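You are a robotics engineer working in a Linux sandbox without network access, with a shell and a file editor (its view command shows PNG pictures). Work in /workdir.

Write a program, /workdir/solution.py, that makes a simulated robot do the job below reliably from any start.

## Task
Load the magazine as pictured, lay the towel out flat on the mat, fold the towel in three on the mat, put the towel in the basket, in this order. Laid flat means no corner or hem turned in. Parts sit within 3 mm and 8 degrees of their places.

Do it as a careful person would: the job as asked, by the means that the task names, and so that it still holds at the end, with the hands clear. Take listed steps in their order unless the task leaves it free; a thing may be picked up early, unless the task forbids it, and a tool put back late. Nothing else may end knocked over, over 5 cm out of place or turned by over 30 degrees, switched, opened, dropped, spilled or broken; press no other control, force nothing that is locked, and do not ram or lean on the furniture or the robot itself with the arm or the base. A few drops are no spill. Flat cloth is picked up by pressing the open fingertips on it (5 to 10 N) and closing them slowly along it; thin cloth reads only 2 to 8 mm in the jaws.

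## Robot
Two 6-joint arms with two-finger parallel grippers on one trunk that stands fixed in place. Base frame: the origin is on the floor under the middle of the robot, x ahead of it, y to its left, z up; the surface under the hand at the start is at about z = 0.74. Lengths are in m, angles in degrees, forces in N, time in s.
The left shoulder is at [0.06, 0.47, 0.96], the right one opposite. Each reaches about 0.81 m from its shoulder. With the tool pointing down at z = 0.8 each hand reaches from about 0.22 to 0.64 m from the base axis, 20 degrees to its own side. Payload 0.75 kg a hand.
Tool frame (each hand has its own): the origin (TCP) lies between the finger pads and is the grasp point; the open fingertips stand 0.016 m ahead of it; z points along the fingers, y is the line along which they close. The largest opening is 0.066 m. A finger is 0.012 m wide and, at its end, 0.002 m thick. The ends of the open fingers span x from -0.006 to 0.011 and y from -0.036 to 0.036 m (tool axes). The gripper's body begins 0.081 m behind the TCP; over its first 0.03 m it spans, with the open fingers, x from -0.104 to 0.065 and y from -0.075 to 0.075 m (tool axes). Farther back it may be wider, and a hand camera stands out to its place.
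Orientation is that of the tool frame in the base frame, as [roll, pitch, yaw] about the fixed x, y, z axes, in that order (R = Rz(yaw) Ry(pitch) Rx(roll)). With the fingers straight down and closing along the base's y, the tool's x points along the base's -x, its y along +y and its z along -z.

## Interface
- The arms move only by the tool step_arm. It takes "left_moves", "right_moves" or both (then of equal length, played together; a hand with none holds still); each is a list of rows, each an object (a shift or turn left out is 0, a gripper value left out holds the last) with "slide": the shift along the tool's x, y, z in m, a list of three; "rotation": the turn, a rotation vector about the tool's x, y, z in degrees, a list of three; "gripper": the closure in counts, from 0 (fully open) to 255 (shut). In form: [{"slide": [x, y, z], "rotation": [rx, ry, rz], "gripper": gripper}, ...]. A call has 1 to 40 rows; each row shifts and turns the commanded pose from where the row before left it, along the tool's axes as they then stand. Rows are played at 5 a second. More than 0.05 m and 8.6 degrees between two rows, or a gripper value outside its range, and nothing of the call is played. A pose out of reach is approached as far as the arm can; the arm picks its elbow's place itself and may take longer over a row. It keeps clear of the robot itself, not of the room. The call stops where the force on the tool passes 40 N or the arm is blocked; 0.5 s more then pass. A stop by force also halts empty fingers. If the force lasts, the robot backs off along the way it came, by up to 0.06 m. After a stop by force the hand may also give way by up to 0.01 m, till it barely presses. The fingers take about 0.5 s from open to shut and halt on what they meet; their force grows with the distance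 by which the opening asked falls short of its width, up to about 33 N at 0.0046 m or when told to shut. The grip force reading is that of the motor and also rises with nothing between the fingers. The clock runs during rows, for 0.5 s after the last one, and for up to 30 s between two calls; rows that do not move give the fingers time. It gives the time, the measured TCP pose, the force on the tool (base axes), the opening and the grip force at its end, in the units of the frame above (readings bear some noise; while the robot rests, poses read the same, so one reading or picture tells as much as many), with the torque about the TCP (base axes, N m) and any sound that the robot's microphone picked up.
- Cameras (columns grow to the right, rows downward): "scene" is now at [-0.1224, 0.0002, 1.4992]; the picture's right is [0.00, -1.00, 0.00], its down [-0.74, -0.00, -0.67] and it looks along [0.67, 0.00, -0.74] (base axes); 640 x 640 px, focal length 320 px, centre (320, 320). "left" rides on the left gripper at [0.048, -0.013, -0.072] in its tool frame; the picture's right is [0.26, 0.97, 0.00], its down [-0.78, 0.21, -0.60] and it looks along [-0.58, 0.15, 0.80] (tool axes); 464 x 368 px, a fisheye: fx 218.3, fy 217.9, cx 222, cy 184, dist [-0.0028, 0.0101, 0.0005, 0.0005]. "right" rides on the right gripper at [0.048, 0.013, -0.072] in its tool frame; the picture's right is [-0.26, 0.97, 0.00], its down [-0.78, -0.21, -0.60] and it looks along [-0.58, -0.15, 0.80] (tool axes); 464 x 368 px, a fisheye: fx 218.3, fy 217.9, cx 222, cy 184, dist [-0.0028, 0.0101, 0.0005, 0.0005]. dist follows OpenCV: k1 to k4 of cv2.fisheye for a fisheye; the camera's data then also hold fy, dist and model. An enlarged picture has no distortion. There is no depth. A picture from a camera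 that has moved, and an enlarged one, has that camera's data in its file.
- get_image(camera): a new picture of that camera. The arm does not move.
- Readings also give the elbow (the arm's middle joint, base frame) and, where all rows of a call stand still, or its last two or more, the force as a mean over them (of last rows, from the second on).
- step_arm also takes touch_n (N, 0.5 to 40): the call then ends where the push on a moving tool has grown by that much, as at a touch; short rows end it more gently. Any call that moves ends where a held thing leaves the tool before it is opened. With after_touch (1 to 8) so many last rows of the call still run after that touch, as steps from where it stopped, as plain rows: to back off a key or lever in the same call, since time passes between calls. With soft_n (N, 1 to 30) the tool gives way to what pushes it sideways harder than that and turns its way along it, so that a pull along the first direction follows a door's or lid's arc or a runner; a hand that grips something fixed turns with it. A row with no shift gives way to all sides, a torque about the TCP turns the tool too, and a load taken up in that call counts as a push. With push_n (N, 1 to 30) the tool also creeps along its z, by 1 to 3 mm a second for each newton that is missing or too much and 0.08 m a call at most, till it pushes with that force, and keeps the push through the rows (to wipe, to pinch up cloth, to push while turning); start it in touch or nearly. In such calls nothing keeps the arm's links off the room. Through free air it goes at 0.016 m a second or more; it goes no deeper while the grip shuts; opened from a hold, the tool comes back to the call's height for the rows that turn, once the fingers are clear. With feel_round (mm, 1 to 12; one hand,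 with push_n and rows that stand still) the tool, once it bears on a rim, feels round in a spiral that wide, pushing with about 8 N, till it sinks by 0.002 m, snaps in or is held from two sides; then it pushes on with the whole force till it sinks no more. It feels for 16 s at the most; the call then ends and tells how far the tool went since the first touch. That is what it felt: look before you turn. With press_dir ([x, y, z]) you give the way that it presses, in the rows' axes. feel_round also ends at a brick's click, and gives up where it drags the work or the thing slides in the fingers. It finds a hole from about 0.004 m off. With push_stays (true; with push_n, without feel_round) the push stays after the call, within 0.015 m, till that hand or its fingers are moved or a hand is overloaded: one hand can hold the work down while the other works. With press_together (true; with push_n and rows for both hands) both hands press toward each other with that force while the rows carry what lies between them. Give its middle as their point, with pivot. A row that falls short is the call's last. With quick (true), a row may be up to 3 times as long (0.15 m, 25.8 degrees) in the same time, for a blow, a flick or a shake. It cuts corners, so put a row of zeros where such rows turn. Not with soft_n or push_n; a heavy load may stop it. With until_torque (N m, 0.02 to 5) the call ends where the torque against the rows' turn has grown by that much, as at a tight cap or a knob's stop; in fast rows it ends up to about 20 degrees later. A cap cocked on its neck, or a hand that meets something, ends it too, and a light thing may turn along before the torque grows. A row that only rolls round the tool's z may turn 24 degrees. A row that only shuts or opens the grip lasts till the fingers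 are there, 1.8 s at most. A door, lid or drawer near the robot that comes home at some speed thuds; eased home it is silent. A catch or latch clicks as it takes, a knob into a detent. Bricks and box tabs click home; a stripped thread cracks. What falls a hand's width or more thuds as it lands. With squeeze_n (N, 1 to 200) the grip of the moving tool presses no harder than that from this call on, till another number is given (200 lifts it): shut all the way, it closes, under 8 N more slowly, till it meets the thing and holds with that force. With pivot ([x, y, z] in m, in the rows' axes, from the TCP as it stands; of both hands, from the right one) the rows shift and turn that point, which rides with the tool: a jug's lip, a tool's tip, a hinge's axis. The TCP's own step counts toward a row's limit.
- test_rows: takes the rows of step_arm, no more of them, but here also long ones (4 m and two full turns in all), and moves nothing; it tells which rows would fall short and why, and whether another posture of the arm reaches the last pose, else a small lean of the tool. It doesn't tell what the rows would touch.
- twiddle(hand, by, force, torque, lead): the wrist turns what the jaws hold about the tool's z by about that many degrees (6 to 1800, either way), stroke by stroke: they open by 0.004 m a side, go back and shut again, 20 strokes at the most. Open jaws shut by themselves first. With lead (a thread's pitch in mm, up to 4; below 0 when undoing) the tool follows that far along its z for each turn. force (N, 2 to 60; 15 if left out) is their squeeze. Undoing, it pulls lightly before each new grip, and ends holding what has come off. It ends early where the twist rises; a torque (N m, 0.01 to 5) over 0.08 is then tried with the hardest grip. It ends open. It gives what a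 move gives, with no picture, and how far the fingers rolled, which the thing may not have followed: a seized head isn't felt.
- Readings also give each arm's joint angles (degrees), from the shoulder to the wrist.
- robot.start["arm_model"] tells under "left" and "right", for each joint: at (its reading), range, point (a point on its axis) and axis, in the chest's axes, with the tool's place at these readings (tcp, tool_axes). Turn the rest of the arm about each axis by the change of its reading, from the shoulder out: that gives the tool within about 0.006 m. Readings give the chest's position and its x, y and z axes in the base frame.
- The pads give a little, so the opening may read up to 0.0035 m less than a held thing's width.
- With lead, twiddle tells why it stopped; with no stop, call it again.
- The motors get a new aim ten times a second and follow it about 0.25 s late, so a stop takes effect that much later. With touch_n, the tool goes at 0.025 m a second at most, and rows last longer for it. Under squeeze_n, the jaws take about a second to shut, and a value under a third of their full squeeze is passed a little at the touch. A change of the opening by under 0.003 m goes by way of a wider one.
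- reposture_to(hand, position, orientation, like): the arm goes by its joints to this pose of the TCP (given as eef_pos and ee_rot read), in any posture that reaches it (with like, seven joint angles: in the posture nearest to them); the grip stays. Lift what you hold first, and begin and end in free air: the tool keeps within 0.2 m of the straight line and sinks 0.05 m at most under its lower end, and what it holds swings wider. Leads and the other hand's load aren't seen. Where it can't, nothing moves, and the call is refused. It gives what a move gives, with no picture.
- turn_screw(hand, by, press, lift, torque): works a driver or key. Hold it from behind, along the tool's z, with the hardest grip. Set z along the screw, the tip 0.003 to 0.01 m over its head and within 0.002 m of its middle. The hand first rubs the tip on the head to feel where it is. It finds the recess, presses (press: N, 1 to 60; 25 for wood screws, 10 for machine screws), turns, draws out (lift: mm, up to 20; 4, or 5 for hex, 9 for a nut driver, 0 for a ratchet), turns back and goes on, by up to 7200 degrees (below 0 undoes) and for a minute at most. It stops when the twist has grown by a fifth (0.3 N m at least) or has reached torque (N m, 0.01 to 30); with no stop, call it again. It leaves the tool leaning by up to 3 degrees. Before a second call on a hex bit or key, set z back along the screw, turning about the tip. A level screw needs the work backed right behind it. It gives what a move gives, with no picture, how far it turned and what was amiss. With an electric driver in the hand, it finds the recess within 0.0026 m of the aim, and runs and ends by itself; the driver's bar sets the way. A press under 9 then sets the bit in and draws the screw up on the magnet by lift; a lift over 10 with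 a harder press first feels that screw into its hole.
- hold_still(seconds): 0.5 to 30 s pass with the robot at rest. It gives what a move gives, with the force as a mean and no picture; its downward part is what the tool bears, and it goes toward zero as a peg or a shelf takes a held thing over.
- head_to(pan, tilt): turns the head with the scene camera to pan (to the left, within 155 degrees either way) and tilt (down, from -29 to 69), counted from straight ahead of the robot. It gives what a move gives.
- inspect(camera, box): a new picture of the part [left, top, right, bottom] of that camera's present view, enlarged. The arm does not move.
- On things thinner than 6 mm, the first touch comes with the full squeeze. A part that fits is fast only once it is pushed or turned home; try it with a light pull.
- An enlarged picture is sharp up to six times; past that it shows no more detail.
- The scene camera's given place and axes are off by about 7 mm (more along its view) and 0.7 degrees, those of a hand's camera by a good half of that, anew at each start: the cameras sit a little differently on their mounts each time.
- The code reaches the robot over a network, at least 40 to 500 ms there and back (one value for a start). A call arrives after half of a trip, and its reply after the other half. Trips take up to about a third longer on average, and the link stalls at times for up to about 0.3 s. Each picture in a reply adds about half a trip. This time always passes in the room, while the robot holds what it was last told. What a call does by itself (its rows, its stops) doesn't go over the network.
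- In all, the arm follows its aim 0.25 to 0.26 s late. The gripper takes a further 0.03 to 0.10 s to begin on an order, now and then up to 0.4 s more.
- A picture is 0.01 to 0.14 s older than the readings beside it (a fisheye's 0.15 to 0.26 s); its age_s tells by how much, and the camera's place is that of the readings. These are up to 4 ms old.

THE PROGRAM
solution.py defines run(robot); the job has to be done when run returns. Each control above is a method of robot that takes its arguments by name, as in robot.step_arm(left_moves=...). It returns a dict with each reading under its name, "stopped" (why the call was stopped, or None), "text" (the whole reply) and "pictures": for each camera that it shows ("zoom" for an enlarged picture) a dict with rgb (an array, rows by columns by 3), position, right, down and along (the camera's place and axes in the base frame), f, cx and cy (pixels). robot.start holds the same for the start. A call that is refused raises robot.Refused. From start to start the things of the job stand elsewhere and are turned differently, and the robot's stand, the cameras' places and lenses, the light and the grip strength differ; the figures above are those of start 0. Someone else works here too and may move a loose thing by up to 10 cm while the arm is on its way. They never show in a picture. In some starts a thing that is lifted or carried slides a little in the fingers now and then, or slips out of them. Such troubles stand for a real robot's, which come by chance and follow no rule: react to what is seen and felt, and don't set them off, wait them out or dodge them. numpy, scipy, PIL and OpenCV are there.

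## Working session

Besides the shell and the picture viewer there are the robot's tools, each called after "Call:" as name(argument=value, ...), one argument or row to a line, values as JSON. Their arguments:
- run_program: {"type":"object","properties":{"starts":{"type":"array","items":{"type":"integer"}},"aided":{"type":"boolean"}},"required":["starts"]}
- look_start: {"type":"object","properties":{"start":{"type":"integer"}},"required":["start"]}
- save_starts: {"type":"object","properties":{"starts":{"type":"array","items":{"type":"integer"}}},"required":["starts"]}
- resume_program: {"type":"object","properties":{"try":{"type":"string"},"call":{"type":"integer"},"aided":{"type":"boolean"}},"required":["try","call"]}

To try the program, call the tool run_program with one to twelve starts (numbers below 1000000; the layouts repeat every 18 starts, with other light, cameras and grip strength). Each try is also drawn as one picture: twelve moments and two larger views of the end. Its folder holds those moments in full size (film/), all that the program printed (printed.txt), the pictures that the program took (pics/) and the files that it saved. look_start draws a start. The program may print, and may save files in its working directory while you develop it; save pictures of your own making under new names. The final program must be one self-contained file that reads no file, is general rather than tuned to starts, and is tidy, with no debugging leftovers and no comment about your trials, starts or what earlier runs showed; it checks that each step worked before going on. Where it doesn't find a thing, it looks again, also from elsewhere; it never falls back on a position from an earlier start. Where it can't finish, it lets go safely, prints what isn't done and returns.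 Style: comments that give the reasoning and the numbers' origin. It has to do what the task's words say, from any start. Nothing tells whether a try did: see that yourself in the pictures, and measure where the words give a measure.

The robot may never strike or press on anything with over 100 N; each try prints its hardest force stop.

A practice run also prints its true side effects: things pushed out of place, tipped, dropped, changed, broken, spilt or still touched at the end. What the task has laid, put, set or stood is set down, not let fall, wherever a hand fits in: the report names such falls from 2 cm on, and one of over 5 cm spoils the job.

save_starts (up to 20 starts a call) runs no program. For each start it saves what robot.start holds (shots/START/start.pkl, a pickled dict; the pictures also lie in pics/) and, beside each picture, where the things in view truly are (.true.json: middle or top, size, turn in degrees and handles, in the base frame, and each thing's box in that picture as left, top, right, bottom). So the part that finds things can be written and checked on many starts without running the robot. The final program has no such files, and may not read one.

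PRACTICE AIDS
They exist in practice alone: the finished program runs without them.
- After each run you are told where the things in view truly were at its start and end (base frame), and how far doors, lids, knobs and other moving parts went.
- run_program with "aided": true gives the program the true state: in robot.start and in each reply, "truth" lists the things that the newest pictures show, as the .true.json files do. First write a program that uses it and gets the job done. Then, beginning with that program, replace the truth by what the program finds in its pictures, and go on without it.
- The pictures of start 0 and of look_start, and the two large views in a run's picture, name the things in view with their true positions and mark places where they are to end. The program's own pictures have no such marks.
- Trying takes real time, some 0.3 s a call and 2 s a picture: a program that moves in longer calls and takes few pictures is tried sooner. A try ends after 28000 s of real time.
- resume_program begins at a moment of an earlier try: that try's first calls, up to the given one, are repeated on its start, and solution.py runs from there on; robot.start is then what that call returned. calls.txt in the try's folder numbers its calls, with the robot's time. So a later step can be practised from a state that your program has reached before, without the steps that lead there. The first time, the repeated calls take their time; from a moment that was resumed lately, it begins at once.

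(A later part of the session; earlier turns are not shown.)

```bash
cd /workdir && cat src/c_calibration.py src/d_room.py
```

```text
# ----------------------------------------------------------------------------
# Calibration on the mat
# ----------------------------------------------------------------------------

def mat_region(view, seeds):
    """Pixels of the mat's colour that hang together with the seed points, or None."""
    image = blur(view.rgb, 0.8)
    pixels = view.project(seeds)
    pixels = pixels[view.inside(pixels, 2)]
    r, g, b = sample(image, pixels).T
    greenish = (g > 1.03 * r) & (g > 0.88 * b) & (g > 60)
    if greenish.sum() < 5:
        return None
    # Colours are compared with the seeds' in logarithms, which cancels light and colour cast.
    ratio = np.log(image + 4) - np.log(np.median(sample(image, pixels[greenish]), axis=0) + 4)
    light = ratio.mean(2)
    alike = (np.abs(light) < 0.25) & (norm(ratio - light[..., None]) < 0.06)
    count, labels = cv2.connectedComponents(cv2.morphologyEx(alike.astype(np.uint8), cv2.MORPH_OPEN, disc(1)))
    hits = np.bincount(labels[tuple(np.round(pixels).astype(int).T[::-1])], minlength=count)
    hits[0] = 0
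    return np.isin(labels, np.flatnonzero(hits >= max(3, 0.1 * hits.max()))) if hits.max() >= 3 else None


def mat_edge_bearings(view, mat):
    """Rays to the places where the mat borders on the table, to a fraction of a pixel."""
    steps = np.linspace(-0.13, 0.13, 9)
    region = mat_region(view, mat.point([[a, b] for a in steps for b in steps]))
    if region is None:
        return np.zeros((0, 3))
    pixels = np.vstack(outlines(region)).astype(float)
    soft = blur(region, 2)
    outward = -unit(sample(np.dstack([cv2.Sobel(soft, -1, 1, 0), cv2.Sobel(soft, -1, 0, 1)]), pixels))
    along = np.arange(-4, 6.01, 0.25)
    profile = sample(blur(view.rgb, 0.8), pixels[:, None] + along[:, None] * outward[:, None])
    inner, outer = profile[:, :5].mean(1), profile[:, -5:].mean(1)
    # The table is a darker grey; black fingers or the red towel only hide the edge.
    table = (outer[:, 1] > 0.3 * inner[:, 1]) & (outer[:, 1] < 0.85 * inner[:, 1]) & (outer[:, 0] < 1.25 * outer[:, 1])
    slope = profile[:, :-2, 1] - profile[:, 2:, 1]
    weight = np.maximum(slope - 0.5 * slope.max(1, keepdims=True), 0) ** 2
    offset = weight @ along[1:-1] / (weight.sum(1) + 1e-9)
    return view.bearings((pixels + offset[:, None] * outward)[table][::3])


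def off_the_sides(bearings, p, R, mat):
    """Angle of each ray from each of the mat's four sides, for a camera at p, R."""
    corners = mat.corners() - p
    return bearings @ R.T @ unit(np.cross(corners, np.roll(corners, -1, 0))).T


def fit_camera_to_mat(view, mat):
    """The camera pose that lays the seen edges on the mat's sides: (p, R, rays, their sides)."""
    bearings = mat_edge_bearings(view, mat)
    if len(bearings) < 40:
        return None

    def misses(x):
        return off_the_sides(bearings, view.p + x[:3], turn(x[3:]) @ view.R, mat) * view.f[0]

    x, every = np.zeros(6), np.arange(len(bearings))
    for tolerance in (20, 10, 5, 2, 1, 0.5):            # pixels
        sides = np.abs(misses(x)).argmin(1)
        x = least_squares(lambda x: np.r_[0.5 * robust(misses(x)[every, sides] / tolerance), x[:3] / 0.02, x[3:] / 0.07],
                          x, method="lm").x
    good = np.abs(misses(x)[every, sides]) < 0.8
    if good.mean() < 0.6 or np.sum(np.bincount(sides[good], minlength=4) >= 8) < 3:
        return None
    return view.p + x[:3], turn(x[3:]) @ view.R, bearings[good], sides[good]


def find_mat(view):
    """The mat in a picture of the head's camera, as a rectangle, or None."""
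    plan = Plan([0.55, 0.0], 0.55, 0.005)
    top = blur(plan.draw(view, MAT_Z), 1) + 4
    r, g, b = np.moveaxis(top, 2, 0)
    # The mat is the largest patch that is both greener and lighter than the table, and plain.
    green = np.clip(np.log(g * g / (r * b)), -0.3, 0.3) + 0.3 * np.log(np.minimum(g, 150))
    rough = np.minimum(np.abs(cv2.Laplacian(np.log(g), -1)), 0.1)
    side = int(0.3 / plan.cell)
    score = cv2.blur(green - 5 * rough, (side, side), borderType=cv2.BORDER_CONSTANT)
    centre = plan.points(cv2.minMaxLoc(score)[3], MAT_Z)
    steps = np.linspace(-0.1, 0.1, 7)
    region = mat_region(view, centre + [[a, b, 0] for a in steps for b in steps])
    if region is None:
        return None
    middle, size, yaw = cv2.minAreaRect(view.on_plane(outlines(region)[0], MAT_Z)[:, :2].astype(np.float32))
    if np.abs(np.array(size) - MAT_SIDE).max() > 0.04:
        return None
    return Rectangle(at_height(middle, MAT_Z), wrap(yaw, 90), [MAT_SIDE, MAT_SIDE])


def calibrate_head(rig):
    """Find the mat and correct the head's camera so that it shows a level square of the
    right size. From here on the mat defines the coordinates."""
    for pan, tilt in ((0, 52), (-8, 46), (8, 58)):
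        rig.take(rig.robot.head_to(pan=pan, tilt=tilt))
        mat = find_mat(rig.look())
        if mat is None:
            continue
        view = rig.look_over(mat.centre, 0.22)
        fit = fit_camera_to_mat(view, mat)
        if fit is not None:
            rig.head_fix = fit[0] - view.p, fit[1] @ view.R.T
            rig.look()
            return mat
    raise Trouble("the mat was not found")


def finger_end_bearings(view, arm):
    """Rays to the short near edge of each finger's end, seen dark against the mat, with the
    edges' places in the tool's axes. The end is 12 mm wide and 2 mm thick (robot's data)."""
    green = blur(view.rgb[..., 1], 0.7)
    threshold = (np.percentile(green, 80) + np.percentile(green, 10)) / 2
    fine = cv2.resize(green, None, fx=4, fy=4, interpolation=cv2.INTER_CUBIC)
    pixels = (np.vstack(outlines(fine < threshold)) + 0.5) / 4 - 0.5
    tcp, R = arm.tcp
    eye, rays = R.T @ (view.raw[0] - tcp), view.bearings(pixels) @ (R.T @ view.raw[1]).T
    points = eye + rays * ((FINGER_END[2] - eye[2]) / rays[:, 2])[:, None]
    found = []
    for sign in (-1, 1):
        edge = FINGER_END + [0.0058, sign * (arm.opening / 2 + 0.001), 0]
        near = np.flatnonzero((np.abs(points[:, 1] - edge[1]) < 0.011) & (np.abs(points[:, 0] - edge[0]) < 0.016))
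        if len(near) == 0:
            return []
        top = near[points[near, 0] > points[near, 0].max() - 0.0004]
        if np.ptp(points[top, 1]) > 0.004:
            return []
        middle = [points[top, 0].mean(), (points[top, 1].min() + points[top, 1].max()) / 2, FINGER_END[2]]
        found.append((unit(view.raw[1].T @ R @ (middle - eye)), view.raw[1].T @ (tcp + R @ edge - view.raw[0])))
    return found


def calibrate_arm(rig, arm, mat):
    """Fit the joints' offsets and the camera's mount to views of the mat and of the fingers."""
    s = arm.side
    sightings, fingers = [], []

    def sight():
        view = rig.look(arm)
        fit = fit_camera_to_mat(view, mat)
        if fit is not None:
            sightings.append((view.raw, fit[2], fit[3]))

    def misses(x):
        errors = x[:6], x[6:9], x[9:]
        parts = [off_the_sides(rays, *arm.place_camera(*raw, errors), mat)[np.arange(len(rays)), sides] * 218
                 for raw, rays, sides in sightings]
        return parts, [(unit(turn(x[12:]).T @ (edge - x[9:12])) - ray) * 218 for ray, edge in fingers]

    def solve():
        # The priors are the sizes of the errors that the robot's data give.
        spread = np.r_[np.radians([2, 1.5, 1.5, 4, 4, 4]), 0.008, 0.008, 0.002, [0.005] * 3, [0.008] * 3]
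        x = np.r_[arm.offsets, arm.shift, arm.mount]
        for tolerance in (5, 0.5):
            def residuals(x):
                edges, ends = misses(x)
                return np.concatenate([0.5 * robust(e / tolerance) for e in edges] + [e / 0.1 for e in ends] + [x / spread])
            x = least_squares(residuals, x, method="lm").x
        arm.goal = arm.goal + x[:6] - arm.offsets
        arm.offsets, arm.shift, arm.mount = x[:6], x[6:9], x[9:]
        return np.median(np.abs(np.concatenate(misses(x)[0])))

    # Stations over the robot's half of the mat, clear of the card behind it. They spread over
    # reach, height and the turn of the wrist: x and y from the mat's middle, z, yaw, lean, roll.
    stations = [(-0.14, 0.08, 0.87, -10, 0, 0), (-0.08, 0.06, 0.80, -30, 0, 0), (-0.10, 0.05, 0.97, 20, 5, 12),
                (-0.08, 0.24, 0.98, -75, -5, -10), (-0.03, 0.22, 0.90, -85, 0, 0), (-0.19, 0.12, 0.90, -15, 15, -12),
                (-0.12, 0.14, 1.02, -50, -12, 10), (-0.08, 0.12, 0.89, -110, 0, 0), (-0.14, 0.2, 1.05, -30, 5, 0),
                (-0.12, 0.1, 0.94, 40, 0, 0)]
    for x, y, z, yaw, lean, roll in stations:
        p = at_height(mat.centre + [x, s * y, 0], z)
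        R = arm.leaned_out(p, pointing(s * yaw, lean) @ turn([np.radians(s * roll), 0, 0]))
        if R is None:
            continue
        rig.go(arm, p, R, swing=True, speed=0.25, opening=0.05, rest=2)
        if z > 0.85:
            sight()
        else:
            # Low over the mat, both finger ends stand out against it.
            for opening in (0.06, 0.025):
                rig.grip(arm, opening, rest=3)
                fingers += finger_end_bearings(rig.enlarge([110, 60, 334, 284], arm), arm)
        if len(sightings) >= 7:
            break
    if len(sightings) < 4 or len(fingers) < 2 or solve() > 0.6:
        raise Trouble("the %s arm could not be calibrated" % arm.name)


def parked(arm):
    """A pose high up at the side, where an arm hides nothing of the table from the head."""
    return np.array([0.22, arm.side * 0.57, 1.08]), pointing(0)


def park(rig, *arms):
    rig.move({arm: [parked(arm)] for arm in arms}, swing=True, speed=0.25)


def calibrate(rig):
    for arm in rig.arms:
        rig.anchor(arm)
    park(rig, *rig.arms)
    mat = calibrate_head(rig)
    for arm in rig.arms:
        calibrate_arm(rig, arm, mat)
        park(rig, arm)
    return mat


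# ----------------------------------------------------------------------------
# The things that stand on the table, and keeping the hands clear of them
# ----------------------------------------------------------------------------

# The magazine's measures, triangulated from the head's and a hand's pictures.
CUP_COUNT = 10
CUP_RING = 0.047                # from the pin to a cup's middle
CUP_OUTER, CUP_INNER = 0.0121, 0.0090
CUP_FLOOR_Z, CUP_RIM_Z = TABLE_Z + 0.023, TABLE_Z + 0.034
POST_Z, PIN_Z = TABLE_Z + 0.049, TABLE_Z + 0.074
PLATE_SIDE, PLATE_Z = 0.137, TABLE_Z + 0.010
# The instruction card leans back, and the basket is a shallow tray (measured likewise).
CARD_WIDTH, CARD_HEIGHT, CARD_LEAN = 0.42, 0.27, np.radians(25)
BASKET_SIZE, BASKET_RIM_Z = (0.35, 0.16), TABLE_Z + 0.04
# The robot's own trunk: front and top as test_rows reports them, with 1 cm to spare.
TRUNK_X, TRUNK_Z = 0.17, 0.872


def box_points(xs, ys, zs, step=0.014):
    axes = [np.linspace(a, b, int(np.ceil((b - a) / step)) + 1) for a, b in (xs, ys, zs)]
    points = np.stack(np.meshgrid(*axes), -1).reshape(-1, 3)
    return points[np.any((points == points.min(0)) | (points == points.max(0)), axis=1)]


# The hand's body in the tool's axes, from the finger ends, as its side views show it:
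# the jaws' rail, the camera, the housing opposite it, and the wrist.
HAND_BODY = np.vstack([box_points((-0.028, 0.024), (-0.077, 0.077), (-0.122, -0.088)),
                       box_points((0.035, 0.061), (-0.022, 0.022), (-0.110, -0.087)),
                       box_points((-0.118, -0.060), (-0.025, 0.025), (-0.155, -0.109)),
                       box_points((-0.042, 0.030), (-0.030, 0.030), (-0.240, -0.120), 0.03)])


def finger_points(opening):
    """Points on both wedge-shaped fingers, in the tool's axes from the finger ends."""
    return np.array([[x, sign * (opening / 2 + y), -d] for d in np.arange(0, 0.09, 0.005) for sign in (-1, 1)
                     for x in np.linspace(-0.006 - 0.37 * min(d, 0.07), 0.006 + 0.2 * min(d, 0.07), 4)
                     for y in (0.11 * d, 0.002 + 0.42 * min(d, 0.06))])


def edge_search(view, image, points, normals, reach, signed):
    """Look across a model's outline, up to `reach` pixels, for the strongest edge.

    `normals` point out of the outline. A signed edge must get lighter that way.
    Returns the edge pixels, the normals in the picture and the edges' contrast.
    """
    pixels = view.project(points)
    tangent = unit(view.project(points + 1e-4 * np.cross(normals, points - view.p)) - pixels)
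    across = tangent[:, ::-1] * [-1, 1]
    across *= np.sign(np.sum(across * (view.project(points + 1e-4 * normals) - pixels), 1))[:, None]
    steps = np.arange(-reach - 1, reach + 1.01, 0.5)
    profile = sample(image, pixels[:, None] + steps[:, None] * across[:, None])
    slope = profile[:, 4:] - profile[:, :-4]
    slope = slope if signed else norm(slope)
    weight = np.maximum(slope - 0.7 * slope.max(1, keepdims=True), 0) ** 2
    offset = weight @ steps[2:-2] / (weight.sum(1) + 1e-9)
    return pixels + offset[:, None] * across, across, slope.max(1) * view.inside(pixels, reach + 2)


def fit_outline(view, image, outline, start, spread, reaches, contrast, signed=True):
    """Adjust a model's parameters till its outline lies on the picture's edges.

    `outline(x)` gives points and outward normals, `spread` how far each parameter is trusted,
    `reaches` the shrinking search widths in m. Returns x and the share of the outline found.
    """
    x, spread = np.array(start, float), np.array(spread, float)
    scale = view.f[0] / norm(outline(x)[0].mean(0) - view.p)        # pixels per m
    for reach in reaches:
        reach = max(reach * scale, 2.0)
        edges, across, strength = edge_search(view, image, *outline(x), reach, signed)
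        seen = strength > contrast

        def misses(x):
            return np.sum((view.project(outline(x)[0]) - edges) * across, 1)[seen]

        x = x + spread * least_squares(
            lambda step: np.r_[robust(misses(x + spread * step) / (0.25 * reach)), (x - start) / spread + step],
            np.zeros(len(x)), method="lm").x
    return x, np.sum(np.abs(misses(x)) < max(0.0004 * scale, 0.8)) / len(seen)


def place_outline(view, points, normals, reach, signed):
    """The level shift, up to `reach`, that lays an outline on the picture's edges, and the share
    of it found. A signed outline has the darker red inside; any other, some change of colour."""
    image = np.log(blur(view.rgb[..., 0] if signed else view.rgb, 1.2) + 20)
    steps = np.arange(-reach, reach + 1e-6, 0.0005)
    shifts = np.array([[a, b, 0] for a in steps for b in steps])
    inner, outer = (sample(image, view.project(points + shifts[:, None] + step * normals)) for step in (-0.0006, 0.0006))
    contrast = np.minimum(outer - inner if signed else norm(outer - inner), 0.4).mean(1)
    x, share = fit_outline(view, image, lambda x: (points + [*x, 0], normals), shifts[contrast.argmax(), :2],
                           [0.005, 0.005], (0.001, 0.001), 0.1 if signed else 0.04, signed)
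    return np.array([*x, 0]), share


def blueness(rgb):
    r, g, b = np.moveaxis(blur(rgb, 0.8), -1, 0)
    return (b - r) / (b + r + 20)


class Magazine:
    """The magazine's place. Cups are numbered counter-clockwise."""

    def __init__(self, x, y, yaw):
        self.centre, self.yaw = np.array([x, y, CUP_FLOOR_Z]), yaw
        self.cups = self.centre + CUP_RING * np.array([direction(yaw + 36 * k + 18) for k in range(CUP_COUNT)])


def cup_edges(view, magazine):
    """The dark cups' edges against the light disc: the cup of each edge point, the point's
    offset from that cup's floor, and its normal towards the light side."""
    round_ = np.array([direction(a) for a in range(0, 360, 15)])
    cups, offsets, normals = [], [], []
    for k, cup in enumerate(magazine.cups):
        facing = round_ @ unit(at_height(view.p - cup, 0))
        # Against the disc one sees the rim's far side and the foot's near side; inside a cup
        # the floor is bounded by the rim's near side and the foot's far side.
        for radius, z, outward, near in ((CUP_OUTER, CUP_RIM_Z - 0.001, 1, -1), (CUP_OUTER, CUP_FLOOR_Z + 0.001, 1, 1),
                                         (CUP_INNER - 0.0004, CUP_RIM_Z - 0.001, -1, 1), (CUP_INNER, CUP_FLOOR_Z - 0.001, -1, -1)):
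            part = round_[facing * near > 0.6]
            offsets.append(radius * part + (z - CUP_FLOOR_Z) * UP)
            normals.append(outward * part)
            cups += [k] * len(part)
    return np.array(cups), np.vstack(offsets), np.vstack(normals)


def fit_magazine(view, guess, reaches=(0.003, 0.002, 0.001, 0.001)):
    """The magazine that lays the cups' edges on the picture's, and the share of edges found."""
    cups, offsets, normals = cup_edges(view, guess)
    x, share = fit_outline(view, blur(view.rgb[..., 0], 0.8), lambda x: (Magazine(*x).cups[cups] + offsets, normals),
                           [*guess.centre[:2], guess.yaw], [0.01, 0.01, 10], reaches, 10)
    return Magazine(*x), share


def find_magazine(rig):
    """The light disc ringed with dark cups on a blue plate, on the left arm's side."""
    plan = Plan([0.55, 0.3], 0.4, 0.003)
    top = plan.draw(rig.scene, CUP_FLOOR_Z)
    light, blue = np.log(blur(top[..., 0], 0.8) + 10), blueness(top)
    offsets = np.dstack(np.meshgrid(*[np.arange(-25, 26) * plan.cell] * 2))
    radius, sector = norm(offsets), np.degrees(np.arctan2(offsets[..., 1], offsets[..., 0])) // 45 % 8

    def mean(image, where):
        return cv2.filter2D(image, -1, (where / where.sum()).astype(np.float32))

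    ring = (radius > 0.038) & (radius < 0.062)
    lightest = np.max([mean(light, ring & (sector == k)) for k in range(8)], axis=0)
    score = np.minimum(mean(light, radius < 0.03) - lightest, 4 * mean(blue, radius > 0.038) + 0.2)
    steps = np.arange(-0.016, 0.0161, 0.002)
    shifts = np.array([[a, b, 0] for a in steps for b in steps])
    for _ in range(3):
        cell = cv2.minMaxLoc(score)[3]
        centre = plan.points(cell, CUP_FLOOR_Z)
        view = rig.look_over(centre, 0.09)
        # Try places and turns around the find, and refine the one with the most contrast at its edges.
        red, best = blur(view.rgb[..., 0], 2), (-np.inf,)
        for yaw in range(-18, 18, 3):
            guess = Magazine(*centre[:2], yaw)
            cups, offsets, normals = cup_edges(view, guess)
            edges = guess.cups[cups] + offsets + shifts[:, None]
            contrast = (sample(red, view.project(edges + 0.0015 * normals))
                        - sample(red, view.project(edges - 0.0015 * normals))).mean(1)
            best = max(best, (contrast.max(), *(centre + shifts[contrast.argmax()])[:2], yaw))
        magazine, share = fit_magazine(view, Magazine(*best[1:]))
        if share > 0.28:
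            rims = np.array([direction(a) * 0.0105 + (CUP_RIM_Z - CUP_FLOOR_Z) * UP for a in range(0, 360, 30)])
            tint = sample(blueness(view.rgb), view.project(magazine.cups[:, None] + rims)).mean(1)
            magazine.blue = tint > np.median(tint)
            return magazine
        cv2.circle(score, cell, 25, -9, -1)
    raise Trouble("the magazine was not found")


def best_placing(image, plan, pattern, yaws):
    """Where, and at which turn, a pattern of weights over (along, across) fits a plan best."""
    reach = int(0.24 / plan.cell)
    offsets = np.dstack(np.meshgrid(*[np.arange(-reach, reach + 1) * plan.cell] * 2))
    best = (-np.inf,)
    for yaw in yaws:
        weights = pattern(offsets @ direction(yaw)[:2], offsets @ direction(yaw + 90)[:2]).astype(np.float32)
        _, value, _, cell = cv2.minMaxLoc(cv2.filter2D(image, -1, weights / np.abs(weights).sum()))
        best = max(best, (value, yaw, cell))
    return best[0], plan.points(best[2], TABLE_Z), best[1]


def find_card(view, mat):
    """The card's foot: a long straight step from the table to white paper, beyond the mat's middle."""
    plan = Plan([mat.centre[0] + 0.25, mat.centre[1] + 0.15], 0.45, 0.003)
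    light = np.log(blur(plan.draw(view, TABLE_Z).min(2), 0.7) + 10)
    light[plan.grid(0)[..., 0] < mat.centre[0] + 0.08] = np.median(light)
    _, centre, yaw = best_placing(light, plan, lambda u, v: np.sign(u) * (np.abs(u) < 0.009) * (np.abs(v) < CARD_WIDTH / 2),
                                  np.arange(-30, 30.1, 1.5))
    return Rectangle(centre, yaw, [0, CARD_WIDTH])


def find_basket(view):
    """The blue tray on the right arm's side, as the rectangle of its rim, or None."""
    plan = Plan([0.6, -0.42], 0.42, 0.004)
    blue = blueness(view.rgb)
    length, width = BASKET_SIZE

    def tray(u, v):
        outside = np.maximum(np.abs(u) - length / 2, np.abs(v) - width / 2)
        return 1.0 * (outside < 0) - 1.5 * (outside > 0.015) * (outside < 0.05)

    value, centre, yaw = best_placing(plan.draw(view, BASKET_RIM_Z - 0.02, blue), plan, tray, range(-180, 0, 4))
    if value < 0.04:
        return None
    rough = Rectangle(centre, yaw, BASKET_SIZE)
    everywhere = np.dstack(np.meshgrid(*map(np.arange, view.rgb.shape[1::-1])))
    near = rough.outside(view.on_plane(everywhere, BASKET_RIM_Z - 0.02)) < 0.035
    inside, around = np.median(blue[near]), np.percentile(blue[near], 10)
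    mask = cv2.morphologyEx((near & (blue > (inside + around) / 2)).astype(np.uint8), cv2.MORPH_CLOSE, disc(3))
    seen = outlines(mask)[0]
    # The box and the blue patch must reach equally far in every direction of the picture.
    ways = np.array([direction(a)[:2] for a in range(0, 360, 5)]).T

    def misses(x):
        corners = Rectangle([x[0], x[1], TABLE_Z], x[2], BASKET_SIZE).corners()
        box = view.project(np.vstack([corners, corners + (BASKET_RIM_Z - TABLE_Z) * UP]))
        return robust(((box @ ways).max(0) - (seen @ ways).max(0)) / 2)

    x = least_squares(misses, [*centre[:2], yaw], x_scale=[0.01, 0.01, 2]).x
    return Rectangle([x[0], x[1], TABLE_Z], x[2], BASKET_SIZE)


class Room:
    """What stands on the table."""

    def __init__(self, rig, mat):
        self.mat = mat
        self.card = find_card(rig.scene, mat)
        self.magazine = find_magazine(rig)
        self.basket = find_basket(rig.scene)
        self.posts = []             # loose round things as (middle, radius, height of the top, its edge's rounding)

    def gap(self, points, skip=None):
        """The least distance of any of the points from a thing, below 0 inside one.
        A loose thing that stands at `skip` is left out."""
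        z, centre = points[:, 2], self.magazine.centre
        behind, along = self.card.local(points).T
        gaps = [np.max([(z - TABLE_Z) * np.sin(CARD_LEAN) - behind * np.cos(CARD_LEAN),
                        np.abs(along) - CARD_WIDTH / 2, z - TABLE_Z - CARD_HEIGHT], axis=0),
                np.maximum(Rectangle(centre, self.magazine.yaw, [PLATE_SIDE] * 2).outside(points), z - PLATE_Z),
                np.maximum(points[:, 0] - TRUNK_X, z - TRUNK_Z)]
        if self.basket is not None:
            gaps.append(np.maximum(np.abs(self.basket.outside(points) + 0.003) - 0.003, z - BASKET_RIM_Z))
        posts = [post for post in self.posts if skip is None or norm((post[0] - skip)[:2]) > 0.01]
        posts += [(centre, 0.062, CUP_FLOOR_Z, 0), (centre, 0.011, POST_Z, 0), (centre, 0.005, PIN_Z, 0.002)]
        for middle, radius, top, rounding in posts:
            beyond = np.array([norm((points - middle)[:, :2]) - radius, z - top]) + rounding
            gaps.append(norm(np.maximum(beyond, 0), 0) + np.minimum(beyond.max(0), 0) - rounding)
        return np.min(gaps)

    def clearance(self, p, R, opening, skip=None):
        """How far a hand at this pose stays from everything. The body, whose place is
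        known less well than the fingers', counts as 4 mm larger."""
        body = p + HAND_BODY @ R.T
        return min(self.gap(p + finger_points(opening) @ R.T, skip),
                   self.gap(body) - 0.004, body[:, 2].min() - MAT_Z - 0.004)

    def passable(self, arm, joints, poses, opening, skip=None, margin=0.002):
        """Whether an arm can go from these joints along straight lines through the poses."""
        try:
            for p, R in poses:
                p0, R0 = arm.pose_of(joints)
                spin = turn_vector(R0.T @ R)
                count = int(max(norm(p - p0) / 0.03, norm(spin) / 0.25)) + 1
                for share in np.arange(1, count + 1) / count:
                    pose = p0 + share * (p - p0), R0 @ turn(share * spin)
                    joints, before = arm.solve(*pose, joints), joints
                    if np.abs(joints - before).max() > 1 or self.clearance(*pose, opening, skip) < margin:
                        return False
        except OutOfReach:
            return False
        return True


def travel(rig, room, arm, p, R, opening, lowest=TABLE_Z + 0.085):
    """Take an empty hand up, across and down to a pose, as low as the things in its way allow."""
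    p0, R0 = arm.aim()
    if norm(p - p0) < 0.03 and norm(turn_vector(R0.T @ R)) < 0.1:
        return rig.go(arm, p, R, speed=0.1, opening=opening)
    for z in lowest + np.array([0, 0.05, 0.11, 0.18]):
        # Away from the table the fingers stand as the arm reaches best.
        up, over = at_height(p0, max(z, p0[2])), at_height(p, max(z, p[2]))
        ends = [(up, arm.leaned_out(up, R0)), (over, arm.leaned_out(over, R))]
        if any(end[1] is None for end in ends):
            continue
        # The joints turn evenly between the two, into the posture that leads down to the pose.
        try:
            start, end = arm.solve(*ends[0], arm.goal), rig.leg(arm, arm.solve(p, R), ends[1], 8, False)[-1]
        except OutOfReach:
            continue
        if all(room.clearance(*arm.pose_of(start + share * (end - start)), MAX_OPENING) > 0.005
               for share in np.linspace(0, 1, 15)):
            if up[2] > p0[2] + 0.001:
                rig.move({arm: [(*ends[0], arm.goal)]}, speed=0.15, swing=np.abs(start - arm.goal).max() > 1)
            rig.move({arm: [(*ends[1], end)]}, speed=0.25, swing=True, opening=opening)
            if np.abs(arm.goal - end).max() > np.radians(15):
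                rig.anchor(arm, end)
            return rig.go(arm, p, R, speed=0.12, rest=1) if over[2] > p[2] + 0.001 else None
    raise Trouble("the %s hand has no free way" % arm.name)


def withdraw(rig, room, arm):
    """Take an empty hand out of the head's view."""
    p, R = parked(arm)
    if norm(arm.aim()[0] - p) > 0.01:
        travel(rig, room, arm, p, R, MAX_OPENING)
```

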